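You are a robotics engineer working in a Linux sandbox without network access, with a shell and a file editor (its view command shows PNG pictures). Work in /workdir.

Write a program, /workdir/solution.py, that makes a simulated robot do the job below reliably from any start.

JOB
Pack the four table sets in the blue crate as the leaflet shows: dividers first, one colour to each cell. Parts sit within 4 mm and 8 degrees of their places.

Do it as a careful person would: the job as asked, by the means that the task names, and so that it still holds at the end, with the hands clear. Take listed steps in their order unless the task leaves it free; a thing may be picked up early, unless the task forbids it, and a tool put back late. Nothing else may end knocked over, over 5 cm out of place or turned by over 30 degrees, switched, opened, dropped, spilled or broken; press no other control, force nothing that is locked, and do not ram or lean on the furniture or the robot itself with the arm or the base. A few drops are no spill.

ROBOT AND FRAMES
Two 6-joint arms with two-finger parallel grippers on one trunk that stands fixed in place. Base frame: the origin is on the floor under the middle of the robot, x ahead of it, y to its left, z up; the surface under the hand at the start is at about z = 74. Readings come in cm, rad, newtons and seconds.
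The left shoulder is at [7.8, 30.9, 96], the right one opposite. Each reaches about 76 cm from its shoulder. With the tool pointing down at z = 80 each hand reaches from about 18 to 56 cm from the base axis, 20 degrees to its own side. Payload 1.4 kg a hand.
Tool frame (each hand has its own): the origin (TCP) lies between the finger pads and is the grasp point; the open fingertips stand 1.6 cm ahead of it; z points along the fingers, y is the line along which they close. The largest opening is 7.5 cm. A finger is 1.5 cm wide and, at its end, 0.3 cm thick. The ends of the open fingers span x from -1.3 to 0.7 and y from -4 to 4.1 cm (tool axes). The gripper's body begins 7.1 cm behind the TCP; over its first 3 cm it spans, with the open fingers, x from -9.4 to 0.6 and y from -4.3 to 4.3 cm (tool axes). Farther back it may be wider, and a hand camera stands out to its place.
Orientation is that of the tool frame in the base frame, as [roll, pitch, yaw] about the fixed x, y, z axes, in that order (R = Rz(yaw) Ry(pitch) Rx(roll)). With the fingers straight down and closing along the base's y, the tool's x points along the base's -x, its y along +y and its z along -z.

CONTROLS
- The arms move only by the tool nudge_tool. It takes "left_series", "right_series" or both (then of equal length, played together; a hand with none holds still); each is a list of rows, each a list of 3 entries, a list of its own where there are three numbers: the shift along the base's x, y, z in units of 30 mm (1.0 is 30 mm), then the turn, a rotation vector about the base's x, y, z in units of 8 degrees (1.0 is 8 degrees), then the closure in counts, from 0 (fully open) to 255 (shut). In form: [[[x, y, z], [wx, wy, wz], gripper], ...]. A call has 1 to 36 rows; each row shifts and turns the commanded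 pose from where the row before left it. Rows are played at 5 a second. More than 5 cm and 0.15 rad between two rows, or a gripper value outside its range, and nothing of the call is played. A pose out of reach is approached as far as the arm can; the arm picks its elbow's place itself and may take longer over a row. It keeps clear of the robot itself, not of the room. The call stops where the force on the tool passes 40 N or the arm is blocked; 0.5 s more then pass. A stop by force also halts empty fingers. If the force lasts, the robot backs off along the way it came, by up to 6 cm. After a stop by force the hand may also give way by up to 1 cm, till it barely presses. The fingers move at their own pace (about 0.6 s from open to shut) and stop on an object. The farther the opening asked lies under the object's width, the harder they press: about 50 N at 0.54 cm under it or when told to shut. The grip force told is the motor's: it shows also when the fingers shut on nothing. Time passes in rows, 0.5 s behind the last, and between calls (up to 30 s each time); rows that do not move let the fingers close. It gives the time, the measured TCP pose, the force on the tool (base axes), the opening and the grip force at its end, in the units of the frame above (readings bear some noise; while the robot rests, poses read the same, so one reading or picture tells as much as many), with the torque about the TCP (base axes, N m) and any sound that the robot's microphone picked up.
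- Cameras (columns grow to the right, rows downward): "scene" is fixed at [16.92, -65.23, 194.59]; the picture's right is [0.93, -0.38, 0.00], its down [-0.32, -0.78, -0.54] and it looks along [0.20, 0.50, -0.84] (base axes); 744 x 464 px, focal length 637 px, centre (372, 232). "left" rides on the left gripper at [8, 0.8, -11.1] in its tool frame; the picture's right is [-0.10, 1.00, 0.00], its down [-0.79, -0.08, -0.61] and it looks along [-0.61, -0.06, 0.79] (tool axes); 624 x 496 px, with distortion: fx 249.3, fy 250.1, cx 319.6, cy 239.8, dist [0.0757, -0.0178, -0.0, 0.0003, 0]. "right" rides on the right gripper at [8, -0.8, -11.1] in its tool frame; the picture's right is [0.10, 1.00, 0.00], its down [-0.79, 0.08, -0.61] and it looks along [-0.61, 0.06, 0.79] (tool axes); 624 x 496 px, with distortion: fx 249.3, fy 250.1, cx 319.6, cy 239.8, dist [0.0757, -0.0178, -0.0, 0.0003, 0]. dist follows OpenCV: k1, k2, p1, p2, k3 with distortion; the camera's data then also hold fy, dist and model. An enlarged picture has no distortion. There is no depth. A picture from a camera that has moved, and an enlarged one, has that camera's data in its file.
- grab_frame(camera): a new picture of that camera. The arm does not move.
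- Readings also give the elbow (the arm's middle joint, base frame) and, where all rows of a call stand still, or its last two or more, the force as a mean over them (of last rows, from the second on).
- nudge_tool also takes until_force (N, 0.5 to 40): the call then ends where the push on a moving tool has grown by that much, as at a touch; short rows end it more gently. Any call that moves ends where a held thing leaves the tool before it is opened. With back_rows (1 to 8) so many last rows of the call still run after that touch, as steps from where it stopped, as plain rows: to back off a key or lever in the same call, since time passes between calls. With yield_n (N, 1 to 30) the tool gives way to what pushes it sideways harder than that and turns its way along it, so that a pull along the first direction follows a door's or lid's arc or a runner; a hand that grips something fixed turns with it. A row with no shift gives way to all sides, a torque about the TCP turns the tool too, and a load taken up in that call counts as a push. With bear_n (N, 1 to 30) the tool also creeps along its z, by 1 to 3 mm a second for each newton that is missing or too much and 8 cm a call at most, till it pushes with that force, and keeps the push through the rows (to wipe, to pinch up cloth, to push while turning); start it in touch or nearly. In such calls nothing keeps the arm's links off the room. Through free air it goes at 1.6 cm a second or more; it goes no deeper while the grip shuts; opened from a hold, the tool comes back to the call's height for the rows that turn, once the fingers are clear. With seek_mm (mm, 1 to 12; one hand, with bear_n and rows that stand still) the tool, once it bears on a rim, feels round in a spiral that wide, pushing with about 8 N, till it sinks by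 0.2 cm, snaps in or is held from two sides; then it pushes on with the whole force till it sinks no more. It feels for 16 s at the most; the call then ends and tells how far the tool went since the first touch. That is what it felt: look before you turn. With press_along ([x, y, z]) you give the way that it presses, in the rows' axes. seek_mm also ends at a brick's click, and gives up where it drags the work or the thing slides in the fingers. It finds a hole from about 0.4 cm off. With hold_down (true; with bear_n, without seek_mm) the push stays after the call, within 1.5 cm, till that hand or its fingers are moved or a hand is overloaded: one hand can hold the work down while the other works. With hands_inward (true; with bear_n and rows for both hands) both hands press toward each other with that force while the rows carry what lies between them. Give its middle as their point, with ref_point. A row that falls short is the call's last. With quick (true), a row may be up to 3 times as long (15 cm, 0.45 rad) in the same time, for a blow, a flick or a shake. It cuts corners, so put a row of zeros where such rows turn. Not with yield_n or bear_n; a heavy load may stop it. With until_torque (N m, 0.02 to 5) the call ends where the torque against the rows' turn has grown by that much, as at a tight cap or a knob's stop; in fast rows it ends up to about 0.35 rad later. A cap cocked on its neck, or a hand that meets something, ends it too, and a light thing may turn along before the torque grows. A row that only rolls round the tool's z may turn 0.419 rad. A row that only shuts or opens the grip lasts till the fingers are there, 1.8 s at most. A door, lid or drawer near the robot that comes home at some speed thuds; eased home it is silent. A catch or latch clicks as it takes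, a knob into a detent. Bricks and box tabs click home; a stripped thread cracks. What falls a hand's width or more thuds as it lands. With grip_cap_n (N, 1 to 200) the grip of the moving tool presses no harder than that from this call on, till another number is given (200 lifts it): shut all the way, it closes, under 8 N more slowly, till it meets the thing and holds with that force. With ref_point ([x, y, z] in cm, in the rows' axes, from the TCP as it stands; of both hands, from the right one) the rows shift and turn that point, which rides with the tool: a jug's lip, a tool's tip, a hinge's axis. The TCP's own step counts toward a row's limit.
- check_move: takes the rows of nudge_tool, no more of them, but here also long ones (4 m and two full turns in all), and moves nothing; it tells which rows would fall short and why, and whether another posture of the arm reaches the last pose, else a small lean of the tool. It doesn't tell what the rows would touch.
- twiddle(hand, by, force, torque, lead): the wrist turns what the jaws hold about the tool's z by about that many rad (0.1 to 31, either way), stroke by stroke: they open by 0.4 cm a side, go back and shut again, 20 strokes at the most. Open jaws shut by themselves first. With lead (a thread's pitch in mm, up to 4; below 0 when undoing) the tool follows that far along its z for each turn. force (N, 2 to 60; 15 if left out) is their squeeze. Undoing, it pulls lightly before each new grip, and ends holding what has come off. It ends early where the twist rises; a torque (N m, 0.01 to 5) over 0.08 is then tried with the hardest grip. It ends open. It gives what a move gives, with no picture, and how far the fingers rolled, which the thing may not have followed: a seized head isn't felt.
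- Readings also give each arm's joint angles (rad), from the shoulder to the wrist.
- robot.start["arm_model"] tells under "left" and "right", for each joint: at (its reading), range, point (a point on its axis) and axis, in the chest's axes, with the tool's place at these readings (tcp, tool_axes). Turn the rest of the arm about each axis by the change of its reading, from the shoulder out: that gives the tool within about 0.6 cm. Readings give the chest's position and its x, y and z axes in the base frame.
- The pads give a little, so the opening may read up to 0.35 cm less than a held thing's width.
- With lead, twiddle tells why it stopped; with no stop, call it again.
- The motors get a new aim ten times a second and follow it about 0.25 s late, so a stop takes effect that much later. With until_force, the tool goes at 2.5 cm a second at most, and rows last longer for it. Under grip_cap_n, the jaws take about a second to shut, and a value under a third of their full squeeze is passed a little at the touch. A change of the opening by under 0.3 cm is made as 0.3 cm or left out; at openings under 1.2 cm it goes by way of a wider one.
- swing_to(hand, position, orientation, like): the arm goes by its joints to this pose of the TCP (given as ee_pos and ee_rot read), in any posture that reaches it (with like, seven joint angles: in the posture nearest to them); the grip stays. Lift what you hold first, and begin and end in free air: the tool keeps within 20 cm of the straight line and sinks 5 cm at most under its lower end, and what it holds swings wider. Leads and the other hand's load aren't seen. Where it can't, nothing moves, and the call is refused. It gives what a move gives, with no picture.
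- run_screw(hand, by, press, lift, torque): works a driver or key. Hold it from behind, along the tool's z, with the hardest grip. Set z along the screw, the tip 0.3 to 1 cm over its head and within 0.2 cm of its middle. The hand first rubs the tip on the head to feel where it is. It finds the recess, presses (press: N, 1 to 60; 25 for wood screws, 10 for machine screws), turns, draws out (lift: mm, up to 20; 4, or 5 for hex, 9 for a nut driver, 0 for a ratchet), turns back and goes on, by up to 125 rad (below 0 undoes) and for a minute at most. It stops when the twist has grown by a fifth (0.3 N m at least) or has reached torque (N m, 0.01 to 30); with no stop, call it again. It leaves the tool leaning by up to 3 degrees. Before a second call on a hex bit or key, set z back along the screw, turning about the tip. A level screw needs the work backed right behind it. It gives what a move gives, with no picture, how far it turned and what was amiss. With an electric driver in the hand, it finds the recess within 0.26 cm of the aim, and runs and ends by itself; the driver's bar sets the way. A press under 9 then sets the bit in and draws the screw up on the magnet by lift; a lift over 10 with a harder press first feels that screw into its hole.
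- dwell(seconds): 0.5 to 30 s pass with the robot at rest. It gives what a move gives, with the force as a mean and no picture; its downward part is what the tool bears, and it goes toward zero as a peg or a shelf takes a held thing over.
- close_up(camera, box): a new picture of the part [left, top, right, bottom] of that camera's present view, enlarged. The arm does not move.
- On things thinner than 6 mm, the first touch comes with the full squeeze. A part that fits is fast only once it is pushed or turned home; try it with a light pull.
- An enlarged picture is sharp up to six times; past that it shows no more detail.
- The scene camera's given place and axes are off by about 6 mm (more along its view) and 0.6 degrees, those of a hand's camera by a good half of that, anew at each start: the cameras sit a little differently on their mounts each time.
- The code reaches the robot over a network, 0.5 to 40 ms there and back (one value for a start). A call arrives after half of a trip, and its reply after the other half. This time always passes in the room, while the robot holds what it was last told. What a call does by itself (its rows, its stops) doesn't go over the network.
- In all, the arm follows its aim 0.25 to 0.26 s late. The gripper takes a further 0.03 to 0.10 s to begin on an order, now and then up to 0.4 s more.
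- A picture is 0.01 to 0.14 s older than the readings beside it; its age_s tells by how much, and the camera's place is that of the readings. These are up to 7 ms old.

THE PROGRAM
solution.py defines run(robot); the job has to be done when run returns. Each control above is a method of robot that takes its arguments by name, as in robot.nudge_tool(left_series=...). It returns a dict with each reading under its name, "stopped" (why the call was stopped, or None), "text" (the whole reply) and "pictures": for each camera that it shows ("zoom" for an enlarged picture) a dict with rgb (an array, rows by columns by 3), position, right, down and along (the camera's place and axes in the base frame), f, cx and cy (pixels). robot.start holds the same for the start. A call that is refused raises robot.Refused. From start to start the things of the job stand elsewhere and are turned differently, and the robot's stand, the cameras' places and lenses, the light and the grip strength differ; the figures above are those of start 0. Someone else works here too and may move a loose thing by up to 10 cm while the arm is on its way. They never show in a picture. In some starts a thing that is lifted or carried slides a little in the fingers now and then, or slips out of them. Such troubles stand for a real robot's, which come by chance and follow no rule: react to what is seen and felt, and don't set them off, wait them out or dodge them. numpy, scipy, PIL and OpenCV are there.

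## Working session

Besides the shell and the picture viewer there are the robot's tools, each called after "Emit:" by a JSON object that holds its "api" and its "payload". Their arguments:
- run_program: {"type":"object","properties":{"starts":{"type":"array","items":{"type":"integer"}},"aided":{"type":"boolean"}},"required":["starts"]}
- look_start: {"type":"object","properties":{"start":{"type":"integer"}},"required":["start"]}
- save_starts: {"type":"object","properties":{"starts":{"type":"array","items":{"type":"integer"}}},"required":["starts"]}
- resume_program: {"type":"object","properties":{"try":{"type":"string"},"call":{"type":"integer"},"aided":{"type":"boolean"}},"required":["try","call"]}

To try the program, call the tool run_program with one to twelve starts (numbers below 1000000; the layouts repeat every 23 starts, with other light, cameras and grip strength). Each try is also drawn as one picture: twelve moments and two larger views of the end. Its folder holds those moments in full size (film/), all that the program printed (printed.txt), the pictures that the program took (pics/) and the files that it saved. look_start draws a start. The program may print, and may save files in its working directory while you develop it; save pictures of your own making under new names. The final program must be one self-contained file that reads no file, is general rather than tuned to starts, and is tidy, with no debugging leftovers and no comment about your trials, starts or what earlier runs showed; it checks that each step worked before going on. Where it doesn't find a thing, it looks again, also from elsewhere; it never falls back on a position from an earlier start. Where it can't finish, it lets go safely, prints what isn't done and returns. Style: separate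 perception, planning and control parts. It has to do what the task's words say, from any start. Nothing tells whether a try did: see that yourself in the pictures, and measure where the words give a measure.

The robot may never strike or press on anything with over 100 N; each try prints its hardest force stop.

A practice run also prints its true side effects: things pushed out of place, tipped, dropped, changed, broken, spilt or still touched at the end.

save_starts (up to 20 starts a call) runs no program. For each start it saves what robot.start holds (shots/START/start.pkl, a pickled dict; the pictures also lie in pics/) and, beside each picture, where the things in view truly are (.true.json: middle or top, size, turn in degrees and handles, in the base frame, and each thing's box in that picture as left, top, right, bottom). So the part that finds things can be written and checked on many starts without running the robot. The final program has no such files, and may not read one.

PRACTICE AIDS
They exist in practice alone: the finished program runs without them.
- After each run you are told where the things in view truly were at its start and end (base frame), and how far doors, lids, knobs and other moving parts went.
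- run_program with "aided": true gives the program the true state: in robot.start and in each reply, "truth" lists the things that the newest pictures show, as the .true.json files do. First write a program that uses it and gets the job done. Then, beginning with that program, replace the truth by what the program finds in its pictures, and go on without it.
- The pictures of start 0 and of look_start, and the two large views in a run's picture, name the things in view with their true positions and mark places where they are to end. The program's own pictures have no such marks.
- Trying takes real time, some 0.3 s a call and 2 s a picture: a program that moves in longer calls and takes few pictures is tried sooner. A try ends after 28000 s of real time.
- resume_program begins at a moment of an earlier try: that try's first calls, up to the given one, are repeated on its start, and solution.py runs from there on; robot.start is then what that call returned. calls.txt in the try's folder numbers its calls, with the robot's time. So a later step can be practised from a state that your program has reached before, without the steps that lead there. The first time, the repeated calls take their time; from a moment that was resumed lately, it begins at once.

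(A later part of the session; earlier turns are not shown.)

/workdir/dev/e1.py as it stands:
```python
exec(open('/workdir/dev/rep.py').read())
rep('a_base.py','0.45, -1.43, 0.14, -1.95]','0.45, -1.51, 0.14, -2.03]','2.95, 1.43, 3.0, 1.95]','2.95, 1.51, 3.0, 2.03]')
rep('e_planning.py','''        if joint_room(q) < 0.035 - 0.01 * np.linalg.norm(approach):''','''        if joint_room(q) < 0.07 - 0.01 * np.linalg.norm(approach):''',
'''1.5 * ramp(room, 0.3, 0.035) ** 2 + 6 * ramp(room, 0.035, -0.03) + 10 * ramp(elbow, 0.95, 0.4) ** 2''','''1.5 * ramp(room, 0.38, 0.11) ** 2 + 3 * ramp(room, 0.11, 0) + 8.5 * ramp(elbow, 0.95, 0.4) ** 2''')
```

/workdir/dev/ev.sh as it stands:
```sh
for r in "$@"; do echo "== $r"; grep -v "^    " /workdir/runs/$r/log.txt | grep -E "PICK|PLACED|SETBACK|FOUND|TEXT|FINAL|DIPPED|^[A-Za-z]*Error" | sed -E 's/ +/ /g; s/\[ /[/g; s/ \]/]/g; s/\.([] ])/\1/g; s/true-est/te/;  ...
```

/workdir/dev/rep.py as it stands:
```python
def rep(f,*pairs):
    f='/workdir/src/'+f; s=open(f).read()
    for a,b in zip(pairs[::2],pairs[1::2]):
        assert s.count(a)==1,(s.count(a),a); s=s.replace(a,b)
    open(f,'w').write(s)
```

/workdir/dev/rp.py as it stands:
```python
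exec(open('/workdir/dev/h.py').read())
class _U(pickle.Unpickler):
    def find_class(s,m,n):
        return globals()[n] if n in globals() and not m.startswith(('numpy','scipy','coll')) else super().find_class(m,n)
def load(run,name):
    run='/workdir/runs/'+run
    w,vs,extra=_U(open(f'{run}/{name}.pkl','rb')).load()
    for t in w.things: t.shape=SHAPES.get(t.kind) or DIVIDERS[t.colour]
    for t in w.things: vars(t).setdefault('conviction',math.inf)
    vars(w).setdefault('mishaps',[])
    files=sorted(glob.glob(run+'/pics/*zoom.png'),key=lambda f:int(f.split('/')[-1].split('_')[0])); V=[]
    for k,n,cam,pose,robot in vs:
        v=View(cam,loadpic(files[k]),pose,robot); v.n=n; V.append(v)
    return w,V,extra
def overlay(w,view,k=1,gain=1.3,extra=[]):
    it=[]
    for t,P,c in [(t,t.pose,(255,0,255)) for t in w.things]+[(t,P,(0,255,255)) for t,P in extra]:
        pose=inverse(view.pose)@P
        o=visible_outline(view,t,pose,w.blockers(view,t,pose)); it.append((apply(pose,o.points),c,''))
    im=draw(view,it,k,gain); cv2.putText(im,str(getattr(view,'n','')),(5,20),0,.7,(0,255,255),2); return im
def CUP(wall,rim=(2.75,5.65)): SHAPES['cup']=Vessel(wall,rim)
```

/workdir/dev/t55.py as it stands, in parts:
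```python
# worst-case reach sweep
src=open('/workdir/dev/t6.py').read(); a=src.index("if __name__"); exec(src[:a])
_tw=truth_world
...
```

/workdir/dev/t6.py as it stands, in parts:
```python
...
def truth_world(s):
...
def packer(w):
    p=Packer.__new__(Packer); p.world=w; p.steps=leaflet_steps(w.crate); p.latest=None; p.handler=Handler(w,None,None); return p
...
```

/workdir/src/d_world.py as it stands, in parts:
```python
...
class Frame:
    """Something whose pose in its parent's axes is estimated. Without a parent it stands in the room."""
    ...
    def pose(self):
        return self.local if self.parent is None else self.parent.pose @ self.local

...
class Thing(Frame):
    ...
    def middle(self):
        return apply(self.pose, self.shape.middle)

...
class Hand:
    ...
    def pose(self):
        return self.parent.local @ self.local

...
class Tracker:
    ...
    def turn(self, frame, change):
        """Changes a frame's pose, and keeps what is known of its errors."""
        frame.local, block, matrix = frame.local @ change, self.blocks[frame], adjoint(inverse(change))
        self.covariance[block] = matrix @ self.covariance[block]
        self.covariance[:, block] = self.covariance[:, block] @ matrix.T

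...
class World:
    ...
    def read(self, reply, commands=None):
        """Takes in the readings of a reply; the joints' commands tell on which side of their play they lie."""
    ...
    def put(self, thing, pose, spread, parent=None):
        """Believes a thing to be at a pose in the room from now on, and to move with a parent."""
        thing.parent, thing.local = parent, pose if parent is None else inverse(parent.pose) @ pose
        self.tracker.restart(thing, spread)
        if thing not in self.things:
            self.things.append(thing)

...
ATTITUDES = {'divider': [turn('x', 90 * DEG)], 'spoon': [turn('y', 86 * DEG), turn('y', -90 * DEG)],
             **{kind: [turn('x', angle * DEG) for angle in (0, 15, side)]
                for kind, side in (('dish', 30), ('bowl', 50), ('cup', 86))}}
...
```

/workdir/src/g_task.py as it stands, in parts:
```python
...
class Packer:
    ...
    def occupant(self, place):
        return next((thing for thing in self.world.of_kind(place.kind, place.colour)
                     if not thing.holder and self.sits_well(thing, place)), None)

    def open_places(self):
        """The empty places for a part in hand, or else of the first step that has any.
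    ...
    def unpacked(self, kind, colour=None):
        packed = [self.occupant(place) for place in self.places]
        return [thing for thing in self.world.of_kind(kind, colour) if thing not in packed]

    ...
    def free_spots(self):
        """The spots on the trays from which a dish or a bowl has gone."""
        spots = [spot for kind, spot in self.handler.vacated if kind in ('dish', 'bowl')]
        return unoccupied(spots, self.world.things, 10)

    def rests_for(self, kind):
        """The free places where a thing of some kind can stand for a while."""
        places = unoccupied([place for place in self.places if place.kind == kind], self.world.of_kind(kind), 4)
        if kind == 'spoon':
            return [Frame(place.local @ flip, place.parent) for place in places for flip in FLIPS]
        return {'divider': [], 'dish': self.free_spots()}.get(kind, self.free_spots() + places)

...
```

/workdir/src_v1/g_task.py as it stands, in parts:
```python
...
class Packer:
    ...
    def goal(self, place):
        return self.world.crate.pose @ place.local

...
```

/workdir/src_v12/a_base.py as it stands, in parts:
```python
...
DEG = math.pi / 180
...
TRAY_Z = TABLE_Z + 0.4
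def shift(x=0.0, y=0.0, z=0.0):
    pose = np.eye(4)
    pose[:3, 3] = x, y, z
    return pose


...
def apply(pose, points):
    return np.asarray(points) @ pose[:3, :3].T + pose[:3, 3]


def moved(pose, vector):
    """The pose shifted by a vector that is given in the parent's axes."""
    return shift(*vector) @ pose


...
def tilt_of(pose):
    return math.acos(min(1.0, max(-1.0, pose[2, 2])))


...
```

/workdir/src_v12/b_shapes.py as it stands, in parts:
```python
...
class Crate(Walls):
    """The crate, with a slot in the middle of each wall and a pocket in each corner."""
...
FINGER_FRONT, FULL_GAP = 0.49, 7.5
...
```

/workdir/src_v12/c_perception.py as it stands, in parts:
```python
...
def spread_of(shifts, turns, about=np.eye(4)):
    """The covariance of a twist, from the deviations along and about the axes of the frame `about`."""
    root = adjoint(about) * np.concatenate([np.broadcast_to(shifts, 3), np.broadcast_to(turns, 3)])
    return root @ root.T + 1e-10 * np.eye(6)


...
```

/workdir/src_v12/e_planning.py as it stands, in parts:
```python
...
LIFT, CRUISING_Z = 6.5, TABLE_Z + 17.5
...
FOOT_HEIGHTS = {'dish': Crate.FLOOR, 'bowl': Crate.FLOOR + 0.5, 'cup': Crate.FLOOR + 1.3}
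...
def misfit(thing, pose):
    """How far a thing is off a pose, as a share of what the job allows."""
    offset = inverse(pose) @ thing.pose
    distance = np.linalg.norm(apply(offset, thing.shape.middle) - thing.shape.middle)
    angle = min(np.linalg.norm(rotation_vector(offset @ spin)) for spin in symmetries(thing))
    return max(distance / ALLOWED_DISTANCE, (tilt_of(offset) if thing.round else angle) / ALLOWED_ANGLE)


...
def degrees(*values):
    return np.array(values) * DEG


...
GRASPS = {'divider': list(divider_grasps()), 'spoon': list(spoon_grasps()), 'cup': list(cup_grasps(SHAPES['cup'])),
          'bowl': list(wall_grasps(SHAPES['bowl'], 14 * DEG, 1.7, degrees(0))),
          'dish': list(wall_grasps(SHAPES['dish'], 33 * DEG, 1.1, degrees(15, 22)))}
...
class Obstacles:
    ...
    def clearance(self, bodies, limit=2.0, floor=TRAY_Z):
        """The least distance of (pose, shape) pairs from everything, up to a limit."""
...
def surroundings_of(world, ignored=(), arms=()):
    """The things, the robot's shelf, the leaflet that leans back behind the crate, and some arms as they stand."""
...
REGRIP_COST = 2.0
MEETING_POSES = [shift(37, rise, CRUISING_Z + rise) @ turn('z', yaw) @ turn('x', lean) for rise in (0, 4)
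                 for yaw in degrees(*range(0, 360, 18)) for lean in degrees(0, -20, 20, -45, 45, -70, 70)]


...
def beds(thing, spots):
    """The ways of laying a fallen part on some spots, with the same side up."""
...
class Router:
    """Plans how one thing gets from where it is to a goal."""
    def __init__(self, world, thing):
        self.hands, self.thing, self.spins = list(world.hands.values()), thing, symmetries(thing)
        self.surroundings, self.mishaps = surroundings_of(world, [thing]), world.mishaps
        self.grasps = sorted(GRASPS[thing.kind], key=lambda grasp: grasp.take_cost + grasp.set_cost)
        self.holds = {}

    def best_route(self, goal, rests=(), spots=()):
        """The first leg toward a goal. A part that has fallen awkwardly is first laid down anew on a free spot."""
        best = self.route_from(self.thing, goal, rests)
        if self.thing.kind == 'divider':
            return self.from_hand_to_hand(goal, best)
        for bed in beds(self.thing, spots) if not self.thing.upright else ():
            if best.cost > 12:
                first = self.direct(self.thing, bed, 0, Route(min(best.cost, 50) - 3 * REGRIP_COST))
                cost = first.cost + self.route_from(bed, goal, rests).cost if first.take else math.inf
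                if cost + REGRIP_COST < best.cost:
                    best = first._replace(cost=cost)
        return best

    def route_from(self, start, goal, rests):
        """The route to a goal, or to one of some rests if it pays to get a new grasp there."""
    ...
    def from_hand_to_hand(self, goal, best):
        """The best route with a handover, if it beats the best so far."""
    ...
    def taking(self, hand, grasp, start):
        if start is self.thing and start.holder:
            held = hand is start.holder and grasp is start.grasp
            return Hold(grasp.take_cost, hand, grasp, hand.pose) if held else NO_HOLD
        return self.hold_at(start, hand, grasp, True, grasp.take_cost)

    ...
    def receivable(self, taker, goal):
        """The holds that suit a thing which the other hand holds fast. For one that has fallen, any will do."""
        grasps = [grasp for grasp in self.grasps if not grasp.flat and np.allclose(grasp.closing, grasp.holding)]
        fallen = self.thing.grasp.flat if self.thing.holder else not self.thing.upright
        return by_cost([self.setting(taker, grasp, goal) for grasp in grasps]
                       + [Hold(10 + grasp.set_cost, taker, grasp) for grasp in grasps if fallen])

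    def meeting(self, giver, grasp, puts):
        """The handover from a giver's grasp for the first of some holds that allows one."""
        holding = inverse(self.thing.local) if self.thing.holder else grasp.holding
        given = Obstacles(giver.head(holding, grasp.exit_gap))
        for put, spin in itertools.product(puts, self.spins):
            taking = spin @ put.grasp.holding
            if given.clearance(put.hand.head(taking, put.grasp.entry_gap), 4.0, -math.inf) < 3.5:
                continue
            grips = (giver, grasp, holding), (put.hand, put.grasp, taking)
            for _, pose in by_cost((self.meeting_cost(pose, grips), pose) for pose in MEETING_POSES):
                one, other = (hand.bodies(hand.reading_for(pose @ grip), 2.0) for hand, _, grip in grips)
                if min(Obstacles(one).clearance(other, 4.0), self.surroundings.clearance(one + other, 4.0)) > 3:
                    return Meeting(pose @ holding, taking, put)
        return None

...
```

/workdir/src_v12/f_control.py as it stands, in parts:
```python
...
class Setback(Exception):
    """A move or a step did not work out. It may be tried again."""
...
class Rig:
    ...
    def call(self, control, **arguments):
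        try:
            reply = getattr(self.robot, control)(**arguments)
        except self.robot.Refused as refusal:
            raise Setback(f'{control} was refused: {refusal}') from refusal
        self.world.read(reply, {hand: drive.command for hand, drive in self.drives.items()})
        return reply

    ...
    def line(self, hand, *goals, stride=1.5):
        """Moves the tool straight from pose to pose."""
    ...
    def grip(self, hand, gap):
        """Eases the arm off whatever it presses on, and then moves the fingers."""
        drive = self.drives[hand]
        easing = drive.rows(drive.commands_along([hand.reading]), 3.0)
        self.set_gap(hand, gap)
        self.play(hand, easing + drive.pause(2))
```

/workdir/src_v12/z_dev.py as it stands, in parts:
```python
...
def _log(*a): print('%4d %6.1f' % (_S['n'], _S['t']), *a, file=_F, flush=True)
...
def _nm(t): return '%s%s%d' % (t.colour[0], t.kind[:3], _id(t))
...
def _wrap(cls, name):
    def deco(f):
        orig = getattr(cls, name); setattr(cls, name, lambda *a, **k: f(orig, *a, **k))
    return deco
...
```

```bash
cd /workdir && cat dev/t50.py; echo ------; cat dev/t51.py
```

```text
import glob,re,numpy as np
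rows=[]
for r in sorted(glob.glob('/workdir/runs/02[3-9]*')+glob.glob('/workdir/runs/03*')):
    L=open(r+'/log.txt').read().split('\n')
    for i,l in enumerate(L):
        if re.search(r'PUT .spo',l):
            gap=[float(x.split('->')[1].split()[0]) for x in L[max(0,i-6):i] if 'grip 0 ->' in x]
            j=i+1; looks=[]; last=None
            while j<len(L) and not re.search('grip|SETBACK',L[j]):
                if ' look ' in L[j]: looks.append(L[j])
                if ' move ' in L[j]: last=L[j]
                j+=1
            if not looks: continue
            ds=np.array([[float(x) for x in re.search(r'd \[(.*?)\]',k).group(1).split()] for k in looks])
            ag=re.findall(r'([lr]):\d+/\d+,(\d+/\d+)',looks[0])
            mz=float(re.search(r'miss \[(.*?)\]',last).group(1).split()[2])
            rows.append((gap[0]>2.5 if gap else 0,r.split('/')[-1],int(looks[0].split()[0]),l.split()[3],len(looks),ds[0,2],ds[:,2].sum().round(1),mz,ag))
import pickle; pickle.dump(rows,open('/workdir/dev/spoons.pkl','wb'))
for e in (0,1):
    R=[x for x in rows if x[0]==e]; z=np.array([x[5] for x in R]); print('edge' if e else 'flat',len(R),'z',np.percentile(z,[0,10,50,90,100]),'looks',np.bincount([x[4] for x in R]),'mz',np.percentile([x[7] for x in R],[0,10,50,90,100]))
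    for x in R:
        if e or abs(x[5])>3 or x[4]>3 or x[7]>3: print('  ',*x[1:-1],*[a+':'+b for a,b in x[-1]])
------
exec(open('/workdir/dev/rp.py').read())
from multiprocessing import Pool
rows=[x for x in pickle.load(open('/workdir/dev/spoons.pkl','rb')) if x[1]>'025']
import inspect,textwrap
_src=open('/workdir/src/d_world.py').read(); _a=_src.index('    def observe('); _b=_src.index('    def miscoloured')
exec(textwrap.dedent(_src[_a:_b]).replace('0.85 * shown','TH[0] * shown')); World.observe=observe; TH=[.85]
VAR=[(0,.96),(.008,.85),(.008,.96),(.015,.96)]
_rel=Tracker.relation; K=[0]
def rel(s,o,f):
    pose,sp,m=_rel(s,o,f)
    if getattr(f,'kind','')=='spoon':
        ray=np.append(K[0]*(f.shape.middle-inverse(pose)[:3,3]),0*Z); sp=sp+np.outer(ray,ray)
    return pose,sp,m
Tracker.relation=rel
def one(x):
    try: w,V,(t,_)=load(x[1],'w%03d'%x[2])
    except Exception as e: return None
    w.observe(V,w.crate)
    for o,v in itertools.product(w.things,V):
        if o not in (t,w.crate): w.take_in(v,o)
    l0=t.local; b=w.tracker.save(); out=[]
    for k,TH[0] in VAR:
        for rep in range(2):
            K[0]=k; w.tracker.restore(b); w.observe(V,t)
            a=[w.agreement([v],t) for v in V]
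            out.append([*(twist_between(l0,t.local)[:3]*10),*[m/max(n,1) if n else 1 for m,n in a]])
    K[0]=0; TH[0]=.85
    return x,np.array(out)
if __name__=='__main__':
    R=[r for r in Pool(4).map(one,rows) if r]
    A=np.array([r[1] for r in R]); print(len(R))
    for i,k in enumerate(VAR):
        B=A[:,2*i:2*i+2]; print(k,'z',np.percentile(B[...,2],[0,5,25,50,75,95,100]),'minq',np.percentile(B[...,3:].min(2),[0,2,5,25,50]),'meanq',B[...,3:].mean(),'rep',np.percentile(abs(B[:,0,:3]-B[:,1,:3]).max(1),[50,90,100]))
    for x,o in R:
        if np.ptp(o[:,:3],axis=0).max()>4: print(x[:4]); print(o.round(1)[:,:3].tolist(), o[:,3:].min(1).round(2))
```

```bash
cd /workdir && cat > dev/t65.py <<'EOF'
# fallen spoons: which have a route?
src=open('/workdir/dev/t6.py').read(); exec(src[:src.index("if __name__")])
from multiprocessing import Pool
def scene(s,k):
    rng=np.random.default_rng(s*100+k)
    w=truth_world(s); p=packer(w)
    for step in p.steps[:-1]:
        for g in step:
            t=p.unpacked(g.kind,g.colour)[0]; p.handler.vacated.append((t.kind,Frame(t.pose))); w.put(t,g.pose,spread_of(.1,.01),w.crate)
    n=rng.integers(4); order=rng.permutation(4)
    for i in order[:n]:
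        g=p.steps[-1][i]; U=p.unpacked(g.kind,g.colour); w.put(U[rng.integers(len(U))],g.pose,spread_of(.1,.01),w.crate)
    U=p.unpacked('spoon'); t=U[rng.integers(len(U))]; S=surroundings_of(w,[t])
    while True:
        a=rng.uniform(0,1)**2; c=t.pose[:3,3]*(1-a)+a*w.crate.pose[:3,3]+np.append(rng.normal(0,5,2),0)
        att=ATTITUDES['spoon'][rng.integers(2)]
        x,y,_=apply(att,t.shape.middle); lying=shift(-x,-y,-apply(att,t.shape.corners)[:,2].min())@att
        P=shift(c[0],c[1],TRAY_Z)@turn('z',rng.uniform(0,6.28))@lying
        if S.clearance([(P,t.shape)],2,-99)>.2 and abs(c-w.crate.pose[:3,3])[:2].max()>14: break
    w.put(t,P,spread_of(.1,.01))
    return w,p,t
def one(a):
    w,p,t=scene(*a); t0=time.time()
    R=[(Router(w,t).best_route(g,p.rests_for('spoon'),p.free_spots()),g) for g in p.open_places() if g.colour==t.colour]
    c,g=min(R,key=lambda r:r[0].cost)
    how='X' if not c.take else 'H' if c.put.hand is not c.take.hand else 'D' if c.stop is g else 'R' if tilt_of(c.stop.pose)<.5 else 'B'
    tk=min(Router(w,t).taking(h,gr,t).cost for h in w.hands.values() for gr in GRASPS['spoon'] if gr.flat) if how=='X' else c.take.cost
    return a,how,round(c.cost,1),round(tk,1),t.middle[:2].round(),round(math.atan2(t.pose[1,2],t.pose[0,2])/DEG),round(t.pose[2,0]),len(R),round(time.time()-t0)
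if __name__=='__main__':
    R=Pool(2).map(one,[(s,k) for s in range(23) for k in range(int(sys.argv[1]))])
    print(Counter(r[1] for r in R),'time',np.percentile([r[-1] for r in R],[50,90,100]))
    for r in R:
        if r[1] in sys.argv[2]: print(*r)
EOF
time python3 dev/t65.py 3 XB
```

```text
Counter({'X': 32, 'B': 24, 'R': 13}) time [1. 2. 3.]
(0, 2) X inf 2.0 [ 47. -26.] -160 1 1 1
(1, 1) B 9.7 2.0 [46. -4.] -10 -1 1 0
(1, 2) B 11.6 2.0 [43.  4.] -157 -1 1 0
(2, 0) X inf inf [ 48. -35.] -170 -1 2 1
(2, 1) B 10.8 2.0 [ 54. -21.] 15 1 1 0
(2, 2) B 10.2 2.0 [ 41. -23.] 175 -1 2 0
(3, 0) X inf 2.0 [ 40. -17.] 164 -1 2 2
(3, 1) X inf inf [ 29. -39.] -168 -1 2 1
(3, 2) X inf 2.0 [ 41. -15.] -105 -1 1 1
(4, 0) X inf 2.0 [ 43. -18.] -50 1 1 1
(4, 1) B 7.9 2.0 [44.  2.] 121 1 1 0
(4, 2) B 7.9 2.0 [ 46. -21.] -108 1 2 1
(5, 0) X inf 2.0 [ 33. -18.] -77 -1 1 2
(5, 1) X inf 2.5 [52. -5.] -62 -1 1 1
(5, 2) B 8.2 2.7 [49. -7.] -40 1 2 0
(6, 0) X inf 2.0 [ 51. -36.] -89 -1 2 3
(6, 1) X inf 2.0 [ 46. -17.] 144 1 2 2
(6, 2) X inf 2.0 [ 49. -26.] 158 1 2 2
(7, 0) B 15.0 9.5 [55. -4.] -114 1 2 1
(7, 1) B 7.6 2.0 [37. -5.] -70 1 2 0
(8, 0) X inf 2.0 [ 28. -29.] 37 1 2 2
(8, 1) X inf 2.0 [ 31. -23.] -171 -1 2 2
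(8, 2) X inf inf [ 39. -39.] -177 1 2 1
(9, 1) B 10.4 2.0 [ 51. -30.] -69 1 1 0
(9, 2) X inf 2.0 [ 33. -38.] 65 1 1 2
(10, 0) B 10.5 2.4 [ 56. -41.] 101 -1 2 1
(10, 1) B 9.6 2.0 [ 48. -35.] 174 1 1 0
(10, 2) X inf 2.0 [ 44. -24.] 43 -1 2 2
(11, 2) B 7.5 2.0 [ 55. -11.] 172 1 2 0
(12, 0) X inf 2.0 [ 43. -21.] -127 -1 1 1
(12, 1) X inf 2.0 [ 47. -10.] 179 1 1 1
(13, 0) B 9.0 2.0 [ 50. -14.] 156 -1 1 0
(13, 2) B 9.0 2.0 [44. -1.] -123 1 2 1
(14, 0) B 10.2 2.0 [ 52. -14.] -21 -1 2 1
(14, 1) X inf 2.0 [ 48. -15.] 126 1 1 1
(14, 2) X inf inf [ 62. -31.] 89 -1 2 1
(15, 0) B 10.2 2.7 [48. -9.] -117 -1 2 1
(15, 1) X inf 2.0 [51. -8.] 6 1 1 1
(15, 2) B 11.9 4.4 [ 32. -16.] -57 1 2 1
(16, 1) X inf inf [58. -9.] 144 -1 2 1
(16, 2) B 8.7 2.8 [47.  5.] 92 1 2 1
(17, 0) B 10.1 2.0 [ 40. -31.] 61 1 2 2
(17, 1) X inf 2.0 [ 42. -34.] 23 -1 1 1
(17, 2) X inf 2.1 [ 37. -31.] -70 -1 2 2
(18, 0) X inf 2.0 [ 26. -27.] 115 -1 1 2
(18, 1) X inf 2.0 [ 44. -37.] -81 1 1 2
(18, 2) X inf 2.1 [ 34. -23.] -143 -1 2 2
(19, 0) X inf 2.0 [31. -9.] 149 1 1 1
(19, 1) B 10.9 2.2 [40. -1.] 158 1 2 1
(19, 2) B 10.6 2.0 [ 35. -16.] 172 -1 1 0
(20, 2) X inf 2.0 [ 43. -17.] 62 -1 1 1
(21, 0) X inf 2.0 [ 39. -13.] 82 -1 1 1
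(21, 1) X inf inf [ 37. -13.] -175 -1 2 1
(21, 2) B 9.3 2.0 [46.  5.] 87 1 2 1
(22, 1) B 9.0 2.0 [43.  2.] 114 1 1 0
(22, 2) X inf inf [ 43. -21.] -129 1 2 1
real	0m37.450s
user	1m12.986s
sys	0m0.203s
```

```bash
cd /workdir && cp -r src src_v13 && cat > dev/e.py <<'EOF'
exec(open('/workdir/dev/rep.py').read())
rep('e_planning.py',
"""MEETING_POSES = [shift(37, rise, CRUISING_Z + rise) @ turn('z', yaw) @ turn('x', lean) for rise in (0, 4)
                 for yaw in degrees(*range(0, 360, 18)) for lean in degrees(0, -20, 20, -45, 45, -70, 70)]
""",
"""MEETING_POSES = {kind: [shift(37, rise, CRUISING_Z + rise) @ turn('z', yaw) @ turn(axis, lean) for rise in (0, 4)
                        for yaw in degrees(*range(0, 360, 18)) for lean in degrees(0, -20, 20, -45, 45, -70, 70)]
                 for kind, axis in (('divider', 'x'), ('spoon', 'y'))}
""",
"""for pose in MEETING_POSES):""", """for pose in MEETING_POSES[self.thing.kind]):""",
"""                    best = first._replace(cost=cost)
        return best
""",
"""                    best = first._replace(cost=cost)
        return best if self.thing.round or best.cost < 12 else self.from_hand_to_hand(goal, best)
""")
EOF
python3 dev/e.py; sh dev/build.sh; time python3 dev/t65.py 3 XH
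```

```text
2816 solution.py
Counter({'H': 35, 'B': 16, 'R': 10, 'X': 8}) time [1. 2. 4.]
(0, 1) H 4.8 2.0 [ 38. -18.] 14 1 2 0
(0, 2) H 4.7 2.0 [ 47. -26.] -160 1 1 1
(1, 0) H 4.0 2.0 [ 45. -11.] -32 -1 1 1
(2, 0) X inf inf [ 48. -35.] -170 -1 2 1
(3, 0) H 6.8 4.8 [ 40. -17.] 164 -1 2 2
(3, 1) X inf inf [ 29. -39.] -168 -1 2 1
(3, 2) H 7.8 4.8 [ 41. -15.] -105 -1 1 1
(4, 0) H 5.1 2.0 [ 43. -18.] -50 1 1 1
(4, 2) H 5.1 2.0 [ 46. -21.] -108 1 2 1
(5, 0) H 8.3 2.0 [ 33. -18.] -77 -1 1 1
(5, 1) H 16.5 4.5 [52. -5.] -62 -1 1 1
(6, 0) H 4.5 2.0 [ 51. -36.] -89 -1 2 4
(6, 1) H 4.3 2.1 [ 46. -17.] 144 1 2 2
(6, 2) H 4.2 2.0 [ 49. -26.] 158 1 2 2
(7, 0) H 13.7 9.5 [55. -4.] -114 1 2 1
(8, 0) X inf 2.0 [ 28. -29.] 37 1 2 2
(8, 1) H 4.0 2.0 [ 31. -23.] -171 -1 2 2
(8, 2) X inf inf [ 39. -39.] -177 1 2 1
(9, 2) H 4.7 2.0 [ 33. -38.] 65 1 1 1
(10, 2) H 4.1 2.1 [ 44. -24.] 43 -1 2 2
(12, 0) H 4.8 2.0 [ 43. -21.] -127 -1 1 1
(12, 1) H 5.4 2.0 [ 47. -10.] 179 1 1 1
(13, 2) H 5.4 2.0 [44. -1.] -123 1 2 2
(14, 0) H 5.6 2.0 [ 52. -14.] -21 -1 2 1
(14, 1) H 5.6 2.0 [ 48. -15.] 126 1 1 0
(14, 2) X inf inf [ 62. -31.] 89 -1 2 1
(15, 1) H 4.7 2.0 [51. -8.] 6 1 1 1
(15, 2) H 6.6 3.9 [ 32. -16.] -57 1 2 1
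(16, 1) X inf inf [58. -9.] 144 -1 2 1
(16, 2) H 6.2 2.0 [47.  5.] 92 1 2 1
(17, 0) H 5.4 2.0 [ 40. -31.] 61 1 2 2
(17, 1) H 4.9 2.0 [ 42. -34.] 23 -1 1 1
(17, 2) H 4.1 2.1 [ 37. -31.] -70 -1 2 2
(18, 0) H 14.0 2.0 [ 26. -27.] 115 -1 1 2
(18, 1) H 4.0 2.0 [ 44. -37.] -81 1 1 2
(18, 2) H 4.1 2.1 [ 34. -23.] -143 -1 2 2
(19, 0) H 4.7 2.0 [31. -9.] 149 1 1 1
(19, 1) H 4.7 2.0 [40. -1.] 158 1 2 1
(20, 1) H 4.7 2.0 [39. -9.] -18 1 2 1
(20, 2) H 5.4 2.0 [ 43. -17.] 62 -1 1 1
(21, 0) H 4.7 2.0 [ 39. -13.] 82 -1 1 1
(21, 1) X inf inf [ 37. -13.] -175 -1 2 1
(22, 2) X inf inf [ 43. -21.] -129 1 2 1
real	0m37.714s
user	1m11.295s
sys	0m0.141s
```

```bash
cd /workdir && cat > dev/e.py <<'EOF'
exec(open('/workdir/dev/rep.py').read())
rep('e_planning.py',
"""        \"\"\"The first leg toward a goal. A part that has fallen awkwardly is first laid down anew on a free spot.\"\"\"
        best = self.route_from(self.thing, goal, rests)
        if self.thing.kind == 'divider':
            return self.from_hand_to_hand(goal, best)
        for bed in beds(self.thing, spots) if not self.thing.upright else ():
""",
"""        \"\"\"The first leg toward a goal. A part that has fallen awkwardly is handed over, or laid down anew on a spot.\"\"\"
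        best = self.route_from(self.thing, goal, rests)
        if self.thing.kind == 'divider':
            return self.from_hand_to_hand(goal, best)
        if self.thing.kind == 'spoon' and self.fallen:
            best = self.from_hand_to_hand(goal, best)
        for bed in beds(self.thing, spots) if not self.thing.upright else ():
""",
"""        return best if self.thing.round or best.cost < 12 else self.from_hand_to_hand(goal, best)
""",
"""        return best
""",
"""        self.holds = {}

""",
"""        self.fallen, self.holds = thing.grasp.flat if thing.holder else not thing.upright, {}

""",
"""        fallen = self.thing.grasp.flat if self.thing.holder else not self.thing.upright
        return by_cost""", """        return by_cost""",
"""for grasp in grasps if fallen])""", """for grasp in grasps if self.fallen])""")
EOF
python3 dev/e.py; sh dev/build.sh; time python3 dev/t65.py 3 XBR
cat > dev/x6.py <<'EOF'
_MAXSB = 16
_CNT = Counter(); _RNG = np.random.default_rng()
FOOT_HEIGHTS['bowl'] = Crate.FLOOR
@_wrap(Packer, 'open_places')
def _(o, p): return next(filter(None, ([q for q in st if not p.occupant(q)] for st in (p.steps[3], p.steps[5]))), [])
@_wrap(Packer, 'sits_well')
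def _(o, p, t, q): return misfit(t, q.pose) < 3 if t.round else o(p, t, q)
@_wrap(Handler, 'draw_out')
def _(o, p, t, hold, held):
    fresh = t.kind == 'spoon' and t.upright and not t.in_crate
    o(p, t, hold, held)
    if fresh and _CNT['spoon'] < 3:
        _CNT['spoon'] += 1; h = hold.hand
        p.rig.line(h, moved(h.pose, (_RNG.uniform(-3, 3), _RNG.uniform(4, 14), 0)))
        _log('TEXT DROPPING', _nm(t))
        p.rig.grip(h, min(FULL_GAP, h.gap + 1.5)); p.rig.call('dwell', seconds=0.6); p.rig.grip(h, 0)
        raise Setback('the held thing left the tool')
EOF
sh dev/build.sh dev/x6.py
```

```text
2817 solution.py
Counter({'H': 56, 'X': 8, 'R': 3, 'B': 2}) time [0. 1. 2.]
(2, 0) X inf inf [ 48. -35.] -170 -1 2 1
(3, 1) X inf inf [ 29. -39.] -168 -1 2 1
(8, 0) X inf 2.0 [ 28. -29.] 37 1 2 2
(8, 2) X inf inf [ 39. -39.] -177 1 2 1
(10, 0) B 10.5 2.4 [ 56. -41.] 101 -1 2 2
(11, 1) R 5.5 2.0 [45.  5.] -139 1 2 0
(12, 2) R 9.4 2.0 [ 27. -21.] -58 -1 1 0
(14, 2) X inf inf [ 62. -31.] 89 -1 2 1
(15, 0) B 10.2 2.7 [48. -9.] -117 -1 2 1
(16, 0) R 6.2 2.4 [ 35. -13.] 130 1 2 0
(16, 1) X inf inf [58. -9.] 144 -1 2 1
(21, 1) X inf inf [ 37. -13.] -175 -1 2 1
(22, 2) X inf inf [ 43. -21.] -129 1 2 1
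2834 solution.py
real	0m26.481s
user	0m51.148s
sys	0m0.196s
```

Emit:
{"api": "run_program", "payload": {"starts": [276,279,281,286,293,297]}}

```text
start 276: the program ran to its end; ended at 771 s after 449 calls; force stops 0; side effects: none; picture: runs/035_start276/film.png
truly, at the start (base frame, cm): blue crate middle [44.5, 12.0, 76.3], turned -90.0 degrees; yellow divider middle [56.5, -19.0, 76.5], turned -90.0 degrees; red divider middle [59.8, -19.0, 76.5], turned -90.0 degrees; white side dish middle [33.9, 49.4, 75.6], turned -91.0 degrees; white soup bowl middle [34.5, -9.5, 76.7], turned -90.0 degrees; white tasting cup middle [56.8, 53.4, 77.2], turned -91.0 degrees; white soup spoon middle [33.0, -31.8, 80.7], turned -90.0 degrees; green side dish middle [33.7, 35.9, 75.6], turned -91.0 degrees; green soup bowl middle [34.5, -21.3, 76.7], turned -90.0 degrees; green tasting cup middle [56.7, 45.6, 77.2], turned -91.0 degrees; green soup spoon middle [38.6, -31.8, 80.7], turned -90.0 degrees; white side dish middle [46.4, 49.2, 75.6], turned -91.0 degrees; white soup bowl middle [46.7, -21.3, 76.7], turned -90.0 degrees; white tasting cup middle [56.5, 30.0, 77.2], turned -91.0 degrees; white soup spoon middle [44.2, -31.8, 80.7], turned -90.0 degrees; green side dish middle [46.1, 33.5, 75.6], turned 90.0 degrees
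truly, at the end (base frame, cm): blue crate middle [44.5, 12.0, 76.3], turned -90.0 degrees; yellow divider middle [56.6, -19.0, 76.5], turned -90.0 degrees; red divider middle [59.8, -19.0, 76.5], turned -90.0 degrees; white side dish middle [33.9, 49.4, 75.6], turned -91.0 degrees; white soup bowl middle [38.1, 18.5, 76.7], turned -139.0 degrees; white tasting cup middle [56.8, 53.4, 77.2], turned -91.0 degrees; white soup spoon middle [55.8, 0.7, 80.7], turned -138.0 degrees; green side dish middle [33.7, 35.9, 75.6], turned -91.0 degrees; green soup bowl middle [50.9, 18.3, 76.7], turned -45.0 degrees; green tasting cup middle [56.7, 45.6, 77.2], turned -91.0 degrees; green soup spoon middle [55.9, 23.3, 80.7], turned -46.0 degrees; white side dish middle [46.4, 49.2, 75.6], turned -91.0 degrees; white soup bowl middle [51.1, 5.6, 76.7], turned 11.0 degrees; white tasting cup middle [56.5, 30.0, 77.2], turned -91.0 degrees; white soup spoon middle [33.2, 23.3, 80.7], turned 43.0 degrees; green side dish middle [46.1, 33.5, 75.6], turned 90.0 degrees
Setback: the held thing left the tool.
Setback: the held thing left the tool.
Setback: the left hand has met something.
Setback: the held thing left the tool.
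Not packed: yellow divider, red divider, green dish, white dish, white dish, green dish, green cup, white cup, white cup, green cup.
real 1429 s cpu 65

start 279: the program ran to its end; ended at 915 s after 498 calls; force stops 0; side effects: none; picture: runs/035_start279/film.png
truly, at the start (base frame, cm): blue crate middle [39.5, 7.0, 76.3], turned -90.0 degrees; yellow divider middle [51.5, -24.0, 76.5], turned -90.0 degrees; red divider middle [54.8, -24.0, 76.5], turned -90.0 degrees; white side dish middle [29.7, 44.2, 75.6], turned -90.0 degrees; white soup bowl middle [29.5, -14.5, 76.7], turned -90.0 degrees; white tasting cup middle [52.5, 48.5, 77.2], turned -90.0 degrees; white soup spoon middle [28.1, -36.8, 80.7], turned -90.0 degrees; green side dish middle [29.7, 30.7, 75.6], turned -90.0 degrees; green soup bowl middle [29.5, -26.3, 76.7], turned -90.0 degrees; green tasting cup middle [52.5, 40.7, 77.2], turned -90.0 degrees; green soup spoon middle [33.7, -36.8, 80.7], turned -90.0 degrees; white side dish middle [42.2, 44.2, 75.6], turned -90.0 degrees; white soup bowl middle [41.7, -26.3, 76.7], turned -90.0 degrees; white tasting cup middle [52.5, 25.1, 77.2], turned -90.0 degrees; white soup spoon middle [39.3, -36.8, 80.7], turned -90.0 degrees; green side dish middle [42.2, 30.7, 75.6], turned -90.0 degrees
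truly, at the end (base frame, cm): blue crate middle [39.4, 6.9, 76.3], turned -94.0 degrees; yellow divider middle [51.6, -24.0, 76.5], turned -90.0 degrees; red divider middle [54.8, -24.0, 76.5], turned -90.0 degrees; white side dish middle [29.7, 44.2, 75.6], turned -90.0 degrees; white soup bowl middle [33.3, 13.8, 76.7], turned -156.0 degrees; white tasting cup middle [52.5, 48.5, 77.2], turned -90.0 degrees; white soup spoon middle [38.7, 7.9, 74.8], turned 172.0 degrees; green side dish middle [29.7, 30.7, 75.6], turned -90.0 degrees; green tasting cup middle [52.5, 40.7, 77.2], turned -90.0 degrees; green soup spoon middle [51.4, 17.4, 80.7], turned -49.0 degrees; white side dish middle [42.2, 44.2, 75.6], turned -90.0 degrees; white soup bowl middle [45.4, 0.1, 76.7], turned -21.0 degrees; white tasting cup middle [52.5, 25.1, 77.2], turned -90.0 degrees; white soup spoon middle [49.9, -5.2, 80.7], turned -139.0 degrees; green side dish middle [42.2, 30.7, 75.6], turned -90.0 degrees; green soup bowl middle [46.3, 13.1, 76.7], turned -64.0 degrees
Setback: the held thing left the tool.
Setback: the held thing left the tool.
Setback: the green spoon has left the fingers.
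Setback: the held thing left the tool.
Setback: the right arm has fallen short.
Setback: the right arm has fallen short.
Setback: the right arm has fallen short.
Setback: the right arm has fallen short.
Setback: the right arm has fallen short.
Setback: the right arm has fallen short.
Setback: the right arm has fallen short.
Not packed: yellow divider, red divider, green dish, white dish, white dish, green dish, green cup, white cup, white cup, green cup, white spoon, green spoon.
real 1598 s cpu 86

start 281: the program ran to its end; ended at 928 s after 540 calls; force stops 0; side effects: none; picture: runs/035_start281/film.png
truly, at the start (base frame, cm): blue crate middle [49.5, 22.0, 76.3], turned -90.0 degrees; yellow divider middle [60.8, -10.1, 76.5], turned -91.0 degrees; red divider middle [64.1, -10.1, 76.5], turned -91.0 degrees; white side dish middle [39.7, 59.2, 75.6], turned -90.0 degrees; white soup bowl middle [39.0, -0.1, 76.7], turned -91.0 degrees; white tasting cup middle [62.5, 63.5, 77.2], turned -90.0 degrees; white soup spoon middle [37.0, -22.4, 80.7], turned -91.0 degrees; green side dish middle [39.7, 45.7, 75.6], turned -90.0 degrees; green soup bowl middle [38.7, -11.9, 76.7], turned -91.0 degrees; green tasting cup middle [62.5, 55.7, 77.2], turned -90.0 degrees; green soup spoon middle [42.6, -22.5, 80.7], turned -91.0 degrees; white side dish middle [52.2, 59.2, 75.6], turned -90.0 degrees; white soup bowl middle [50.9, -12.2, 76.7], turned -91.0 degrees; white tasting cup middle [62.5, 40.1, 77.2], turned -90.0 degrees; white soup spoon middle [48.2, -22.6, 80.7], turned -91.0 degrees; green side dish middle [52.2, 45.7, 75.6], turned -90.0 degrees
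truly, at the end (base frame, cm): blue crate middle [49.5, 22.0, 76.3], turned -90.0 degrees; yellow divider middle [60.8, -10.1, 76.5], turned -91.0 degrees; red divider middle [64.1, -10.1, 76.5], turned -91.0 degrees; white side dish middle [39.7, 59.2, 75.6], turned -90.0 degrees; white soup bowl middle [42.9, 28.5, 76.7], turned 2.0 degrees; white tasting cup middle [62.5, 63.5, 77.2], turned -90.0 degrees; white soup spoon middle [51.2, -27.0, 75.9], turned 167.0 degrees; green side dish middle [39.7, 45.7, 75.6], turned -90.0 degrees; green soup bowl middle [55.9, 28.5, 76.7], turned -49.0 degrees; green tasting cup middle [62.5, 55.7, 77.2], turned -90.0 degrees; green soup spoon middle [42.0, -22.0, 80.7], turned -91.0 degrees; white side dish middle [52.2, 59.2, 75.6], turned -90.0 degrees; white soup bowl middle [56.1, 15.5, 76.7], turned -76.0 degrees; white tasting cup middle [62.5, 40.1, 77.2], turned -90.0 degrees; white soup spoon middle [38.2, 33.3, 80.7], turned 43.0 degrees; green side dish middle [52.2, 45.7, 75.6], turned -90.0 degrees
Setback: the held thing left the tool.
Setback: the right hand has met something.
Setback: the right hand has met something.
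Setback: the right hand has met something.
Setback: the held thing left the tool.
Setback: the left hand has met something.
Setback: the held thing left the tool.
Setback: the left hand has met something.
Setback: the left hand has met something.
Setback: the left hand has met something.
Setback: the left hand has met something.
Setback: the left hand has met something.
Not packed: yellow divider, red divider, green dish, white dish, white dish, green dish, green cup, white cup, white cup, green cup, green spoon, white spoon.
real 1626 s cpu 80

start 286: the program ran to its end; ended at 855 s after 478 calls; force stops 0; side effects: none; picture: runs/035_start286/film.png
truly, at the start (base frame, cm): blue crate middle [49.5, 7.0, 76.3], turned -90.0 degrees; yellow divider middle [62.8, -23.8, 76.5], turned -90.0 degrees; red divider middle [66.1, -23.8, 76.5], turned -90.0 degrees; white side dish middle [39.7, 44.2, 75.6], turned -90.0 degrees; white soup bowl middle [40.8, -14.2, 76.7], turned -90.0 degrees; white tasting cup middle [62.5, 48.5, 77.2], turned -90.0 degrees; white soup spoon middle [39.3, -36.5, 80.7], turned -90.0 degrees; green side dish middle [37.1, 32.3, 75.6], turned -90.0 degrees; green soup bowl middle [40.8, -26.0, 76.7], turned -90.0 degrees; green tasting cup middle [62.5, 40.7, 77.2], turned -90.0 degrees; green soup spoon middle [44.9, -36.5, 80.7], turned -90.0 degrees; white side dish middle [52.2, 44.2, 75.6], turned -90.0 degrees; white soup bowl middle [53.0, -26.1, 76.7], turned -90.0 degrees; white tasting cup middle [62.5, 25.1, 77.2], turned -90.0 degrees; white soup spoon middle [50.5, -36.5, 80.7], turned -90.0 degrees; green side dish middle [52.2, 30.7, 75.6], turned -90.0 degrees
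truly, at the end (base frame, cm): blue crate middle [49.5, 7.0, 76.3], turned -90.0 degrees; yellow divider middle [62.9, -23.8, 76.5], turned -90.0 degrees; red divider middle [66.0, -23.8, 76.5], turned -90.0 degrees; white side dish middle [39.7, 44.2, 75.6], turned -90.0 degrees; white soup bowl middle [56.0, 0.5, 76.7], turned -46.0 degrees; white tasting cup middle [62.5, 48.5, 77.2], turned -90.0 degrees; white soup spoon middle [38.2, 18.3, 80.7], turned 43.0 degrees; green side dish middle [37.1, 32.3, 75.6], turned -90.0 degrees; green soup bowl middle [56.0, 13.4, 76.7], turned -29.0 degrees; green tasting cup middle [62.5, 40.7, 77.2], turned -90.0 degrees; green soup spoon middle [38.2, -4.3, 80.7], turned 135.0 degrees; white side dish middle [52.2, 44.2, 75.6], turned -90.0 degrees; white soup bowl middle [43.1, 13.6, 76.7], turned 11.0 degrees; white tasting cup middle [62.5, 25.1, 77.2], turned -90.0 degrees; white soup spoon middle [60.8, -4.4, 80.7], turned -137.0 degrees; green side dish middle [52.2, 30.7, 75.6], turned -90.0 degrees
Setback: the held thing left the tool.
Setback: the held thing left the tool.
Setback: the held thing left the tool.
Not packed: yellow divider, red divider, green dish, white dish, white dish, green dish, green cup, white cup, white cup, green cup.
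real 1523 s cpu 68

start 293: the program ran to its end; ended at 886 s after 512 calls; force stops 0; side effects: none; picture: runs/035_start293/film.png
truly, at the start (base frame, cm): blue crate middle [49.2, 16.9, 76.3], turned -90.0 degrees; yellow divider middle [56.6, -14.6, 76.5], turned -90.0 degrees; red divider middle [59.9, -14.6, 76.5], turned -90.0 degrees; white side dish middle [34.7, 54.2, 75.6], turned -90.0 degrees; white soup bowl middle [34.6, -5.1, 76.7], turned -90.0 degrees; white tasting cup middle [57.5, 58.5, 77.2], turned -90.0 degrees; white soup spoon middle [33.1, -27.4, 80.7], turned -90.0 degrees; green side dish middle [34.7, 40.7, 75.6], turned -90.0 degrees; green soup bowl middle [34.6, -16.9, 76.7], turned -90.0 degrees; green tasting cup middle [57.5, 50.7, 77.2], turned -90.0 degrees; green soup spoon middle [38.7, -27.4, 80.7], turned -90.0 degrees; white side dish middle [47.2, 54.2, 75.6], turned -90.0 degrees; white soup bowl middle [46.8, -16.9, 76.7], turned -90.0 degrees; white tasting cup middle [57.5, 35.1, 77.2], turned -90.0 degrees; white soup spoon middle [44.3, -27.4, 80.7], turned -90.0 degrees; green side dish middle [47.2, 40.7, 75.6], turned -90.0 degrees
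truly, at the end (base frame, cm): blue crate middle [49.2, 16.9, 76.3], turned -90.0 degrees; yellow divider middle [56.6, -14.6, 76.5], turned -90.0 degrees; red divider middle [59.9, -14.6, 76.5], turned -90.0 degrees; white side dish middle [34.7, 54.2, 75.6], turned -90.0 degrees; white soup bowl middle [42.6, 23.3, 76.7], turned 3.0 degrees; white tasting cup middle [57.5, 58.5, 77.2], turned -90.0 degrees; white soup spoon middle [37.7, 28.0, 80.7], turned 45.0 degrees; green side dish middle [34.7, 40.7, 75.6], turned -90.0 degrees; green soup bowl middle [42.6, 10.5, 76.7], turned -93.0 degrees; green tasting cup middle [57.5, 50.7, 77.2], turned -90.0 degrees; green soup spoon middle [60.5, 28.4, 80.7], turned -45.0 degrees; white side dish middle [47.2, 54.2, 75.6], turned -90.0 degrees; white soup bowl middle [55.7, 10.4, 76.7], turned -87.0 degrees; white tasting cup middle [57.5, 35.1, 77.2], turned -90.0 degrees; white soup spoon middle [60.5, 5.6, 80.7], turned -135.0 degrees; green side dish middle [47.2, 40.7, 75.6], turned -90.0 degrees
Setback: the held thing left the tool.
Setback: the held thing left the tool.
Setback: the white spoon stands otherwise than it seemed.
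Setback: the held thing left the tool.
Setback: the white spoon cannot be handed over.
Setback: the white spoon cannot be handed over.
Not packed: yellow divider, red divider, green dish, white dish, white dish, green dish, green cup, white cup, white cup, green cup.
real 1594 s cpu 76

start 297: the program ran to its end; ended at 776 s after 452 calls; force stops 0; side effects: none; picture: runs/035_start297/film.png
truly, at the start (base frame, cm): blue crate middle [44.5, 27.0, 76.3], turned -90.0 degrees; yellow divider middle [55.2, -5.1, 76.5], turned -91.0 degrees; red divider middle [58.5, -5.2, 76.5], turned -91.0 degrees; white side dish middle [34.7, 64.2, 75.6], turned -90.0 degrees; white soup bowl middle [33.4, 4.8, 76.7], turned -91.0 degrees; white tasting cup middle [57.5, 68.5, 77.2], turned -90.0 degrees; white soup spoon middle [31.5, -17.4, 80.7], turned -91.0 degrees; green side dish middle [34.7, 50.7, 75.6], turned -90.0 degrees; green soup bowl middle [33.1, -7.0, 76.7], turned -91.0 degrees; green tasting cup middle [57.5, 60.7, 77.2], turned -90.0 degrees; green soup spoon middle [37.1, -17.5, 80.7], turned -91.0 degrees; white side dish middle [47.2, 64.2, 75.6], turned -90.0 degrees; white soup bowl middle [45.3, -7.2, 76.7], turned -91.0 degrees; white tasting cup middle [57.5, 45.1, 77.2], turned -90.0 degrees; white soup spoon middle [42.7, -17.6, 80.7], turned -91.0 degrees; green side dish middle [47.2, 50.7, 75.6], turned -90.0 degrees
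truly, at the end (base frame, cm): blue crate middle [44.5, 27.0, 76.3], turned -90.0 degrees; yellow divider middle [55.1, -5.1, 76.5], turned -91.0 degrees; red divider middle [58.3, -5.2, 76.5], turned -91.0 degrees; white side dish middle [34.7, 64.2, 75.6], turned -90.0 degrees; white soup bowl middle [38.0, 33.5, 76.7], turned -30.0 degrees; white tasting cup middle [57.5, 68.5, 77.2], turned -90.0 degrees; white soup spoon middle [55.8, 15.7, 80.7], turned -136.0 degrees; green side dish middle [34.7, 50.7, 75.6], turned -90.0 degrees; green soup bowl middle [51.0, 33.7, 76.7], turned -49.0 degrees; green tasting cup middle [57.5, 60.7, 77.2], turned -90.0 degrees; green soup spoon middle [33.2, 15.6, 80.7], turned 137.0 degrees; white side dish middle [47.2, 64.2, 75.6], turned -90.0 degrees; white soup bowl middle [51.0, 20.6, 76.7], turned -109.0 degrees; white tasting cup middle [57.5, 45.1, 77.2], turned -90.0 degrees; white soup spoon middle [33.1, 38.3, 80.7], turned 46.0 degrees; green side dish middle [47.2, 50.7, 75.6], turned -90.0 degrees
Setback: the held thing left the tool.
Setback: the held thing left the tool.
Setback: the left hand has met something.
Setback: the held thing left the tool.
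Setback: no green spoon is within reach.
Setback: no green spoon is within reach.
Setback: no green spoon is within reach.
Setback: no green spoon is within reach.
Setback: no green spoon is within reach.
Setback: no green spoon is within reach.
Setback: no green spoon is within reach.
Not packed: yellow divider, red divider, green dish, white dish, white dish, green dish, green cup, white cup, white cup, green cup, green spoon.
real 1412 s cpu 78
```

```bash
cd /workdir; sh dev/ev.sh 035_start279 035_start281 035_start293 035_start297 | grep -v "bow" | cut -c1-200
```

```text
== 035_start279
73 FOUND 19 {}
195 SETBACK the held thing left the tool
208 FOUND 19 {}
274 SETBACK the held thing left the tool
281 SETBACK the green spoon has left the fingers
293 FOUND 18 {('spoon', 'green'): 1}
300 FOUND 18 {('spoon', 'green'): 1}
309 FOUND 18 {('spoon', 'green'): 1}
317 FOUND 19 {}
386 SETBACK the held thing left the tool
398 FOUND 19 {}
451 SETBACK the right arm has fallen short
457 TEXT None ["right hand out of reach, approached as far as the arm can: row 25 (row 25: the arm would meet the robot's body; short by 2.9 cm and 0.052 rad)"]
457 SETBACK the right arm has fallen short
463 TEXT None ["right hand out of reach, approached as far as the arm can: row 17 (row 17: the arm would meet the robot's body; short by 2.9 cm and 0.035 rad)"]
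463 SETBACK the right arm has fallen short
469 TEXT None ["right hand out of reach, approached as far as the arm can: row 17 (row 17: the arm would meet the robot's body; short by 2.8 cm and 0.052 rad)"]
469 SETBACK the right arm has fallen short
475 TEXT None ["right hand out of reach, approached as far as the arm can: row 17 (row 17: the arm would meet the robot's body; short by 2.9 cm and 0.035 rad)"]
475 SETBACK the right arm has fallen short
481 TEXT None ["right hand out of reach, approached as far as the arm can: row 17 (row 17: the arm would meet the robot's body; short by 2.9 cm and 0.035 rad)"]
481 SETBACK the right arm has fallen short
487 TEXT None ["right hand out of reach, approached as far as the arm can: row 16 (row 16: the arm would meet the robot's body; short by 0.4 cm and 0.0 rad)"]
487 SETBACK the right arm has fallen short
== 035_start281
44 FOUND 19 {}
172 SETBACK the held thing left the tool
184 FOUND 19 {}
340 SETBACK the held thing left the tool
352 FOUND 19 {}
433 SETBACK the held thing left the tool
445 FOUND 19 {}
== 035_start293
45 FOUND 19 {}
167 SETBACK the held thing left the tool
179 FOUND 19 {}
245 SETBACK the held thing left the tool
257 FOUND 19 {}
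330 SETBACK the held thing left the tool
343 FOUND 19 {}
376 PLACED wspo20 [0.3 -0.2 -0.1] tilt86.9 misfit0.62 stag [0 0] 
412 PLACED wspo20 [-2.1 2 -0.6] tilt86.5 misfit0.54 stag [0 0] 
510 FINAL look_over moved wcup5:0.0 gcup7:0.0 gcup11:0.1 wcup14:0.0 gspo16:0.4 gspo18:0.2 wspo19:0.4 wspo20:0.7
== 035_start297
46 FOUND 19 {}
168 SETBACK the held thing left the tool
180 FOUND 19 {}
195 SETBACK the held thing left the tool
207 FOUND 19 {}
292 SETBACK the held thing left the tool
304 FOUND 19 {}
386 SETBACK no green spoon is within reach
397 FOUND 19 {}
397 SETBACK no green spoon is within reach
407 FOUND 19 {}
407 SETBACK no green spoon is within reach
417 FOUND 19 {}
417 SETBACK no green spoon is within reach
427 FOUND 19 {}
427 SETBACK no green spoon is within reach
437 FOUND 19 {}
437 SETBACK no green spoon is within reach
447 FOUND 19 {}
447 SETBACK no green spoon is within reach
```

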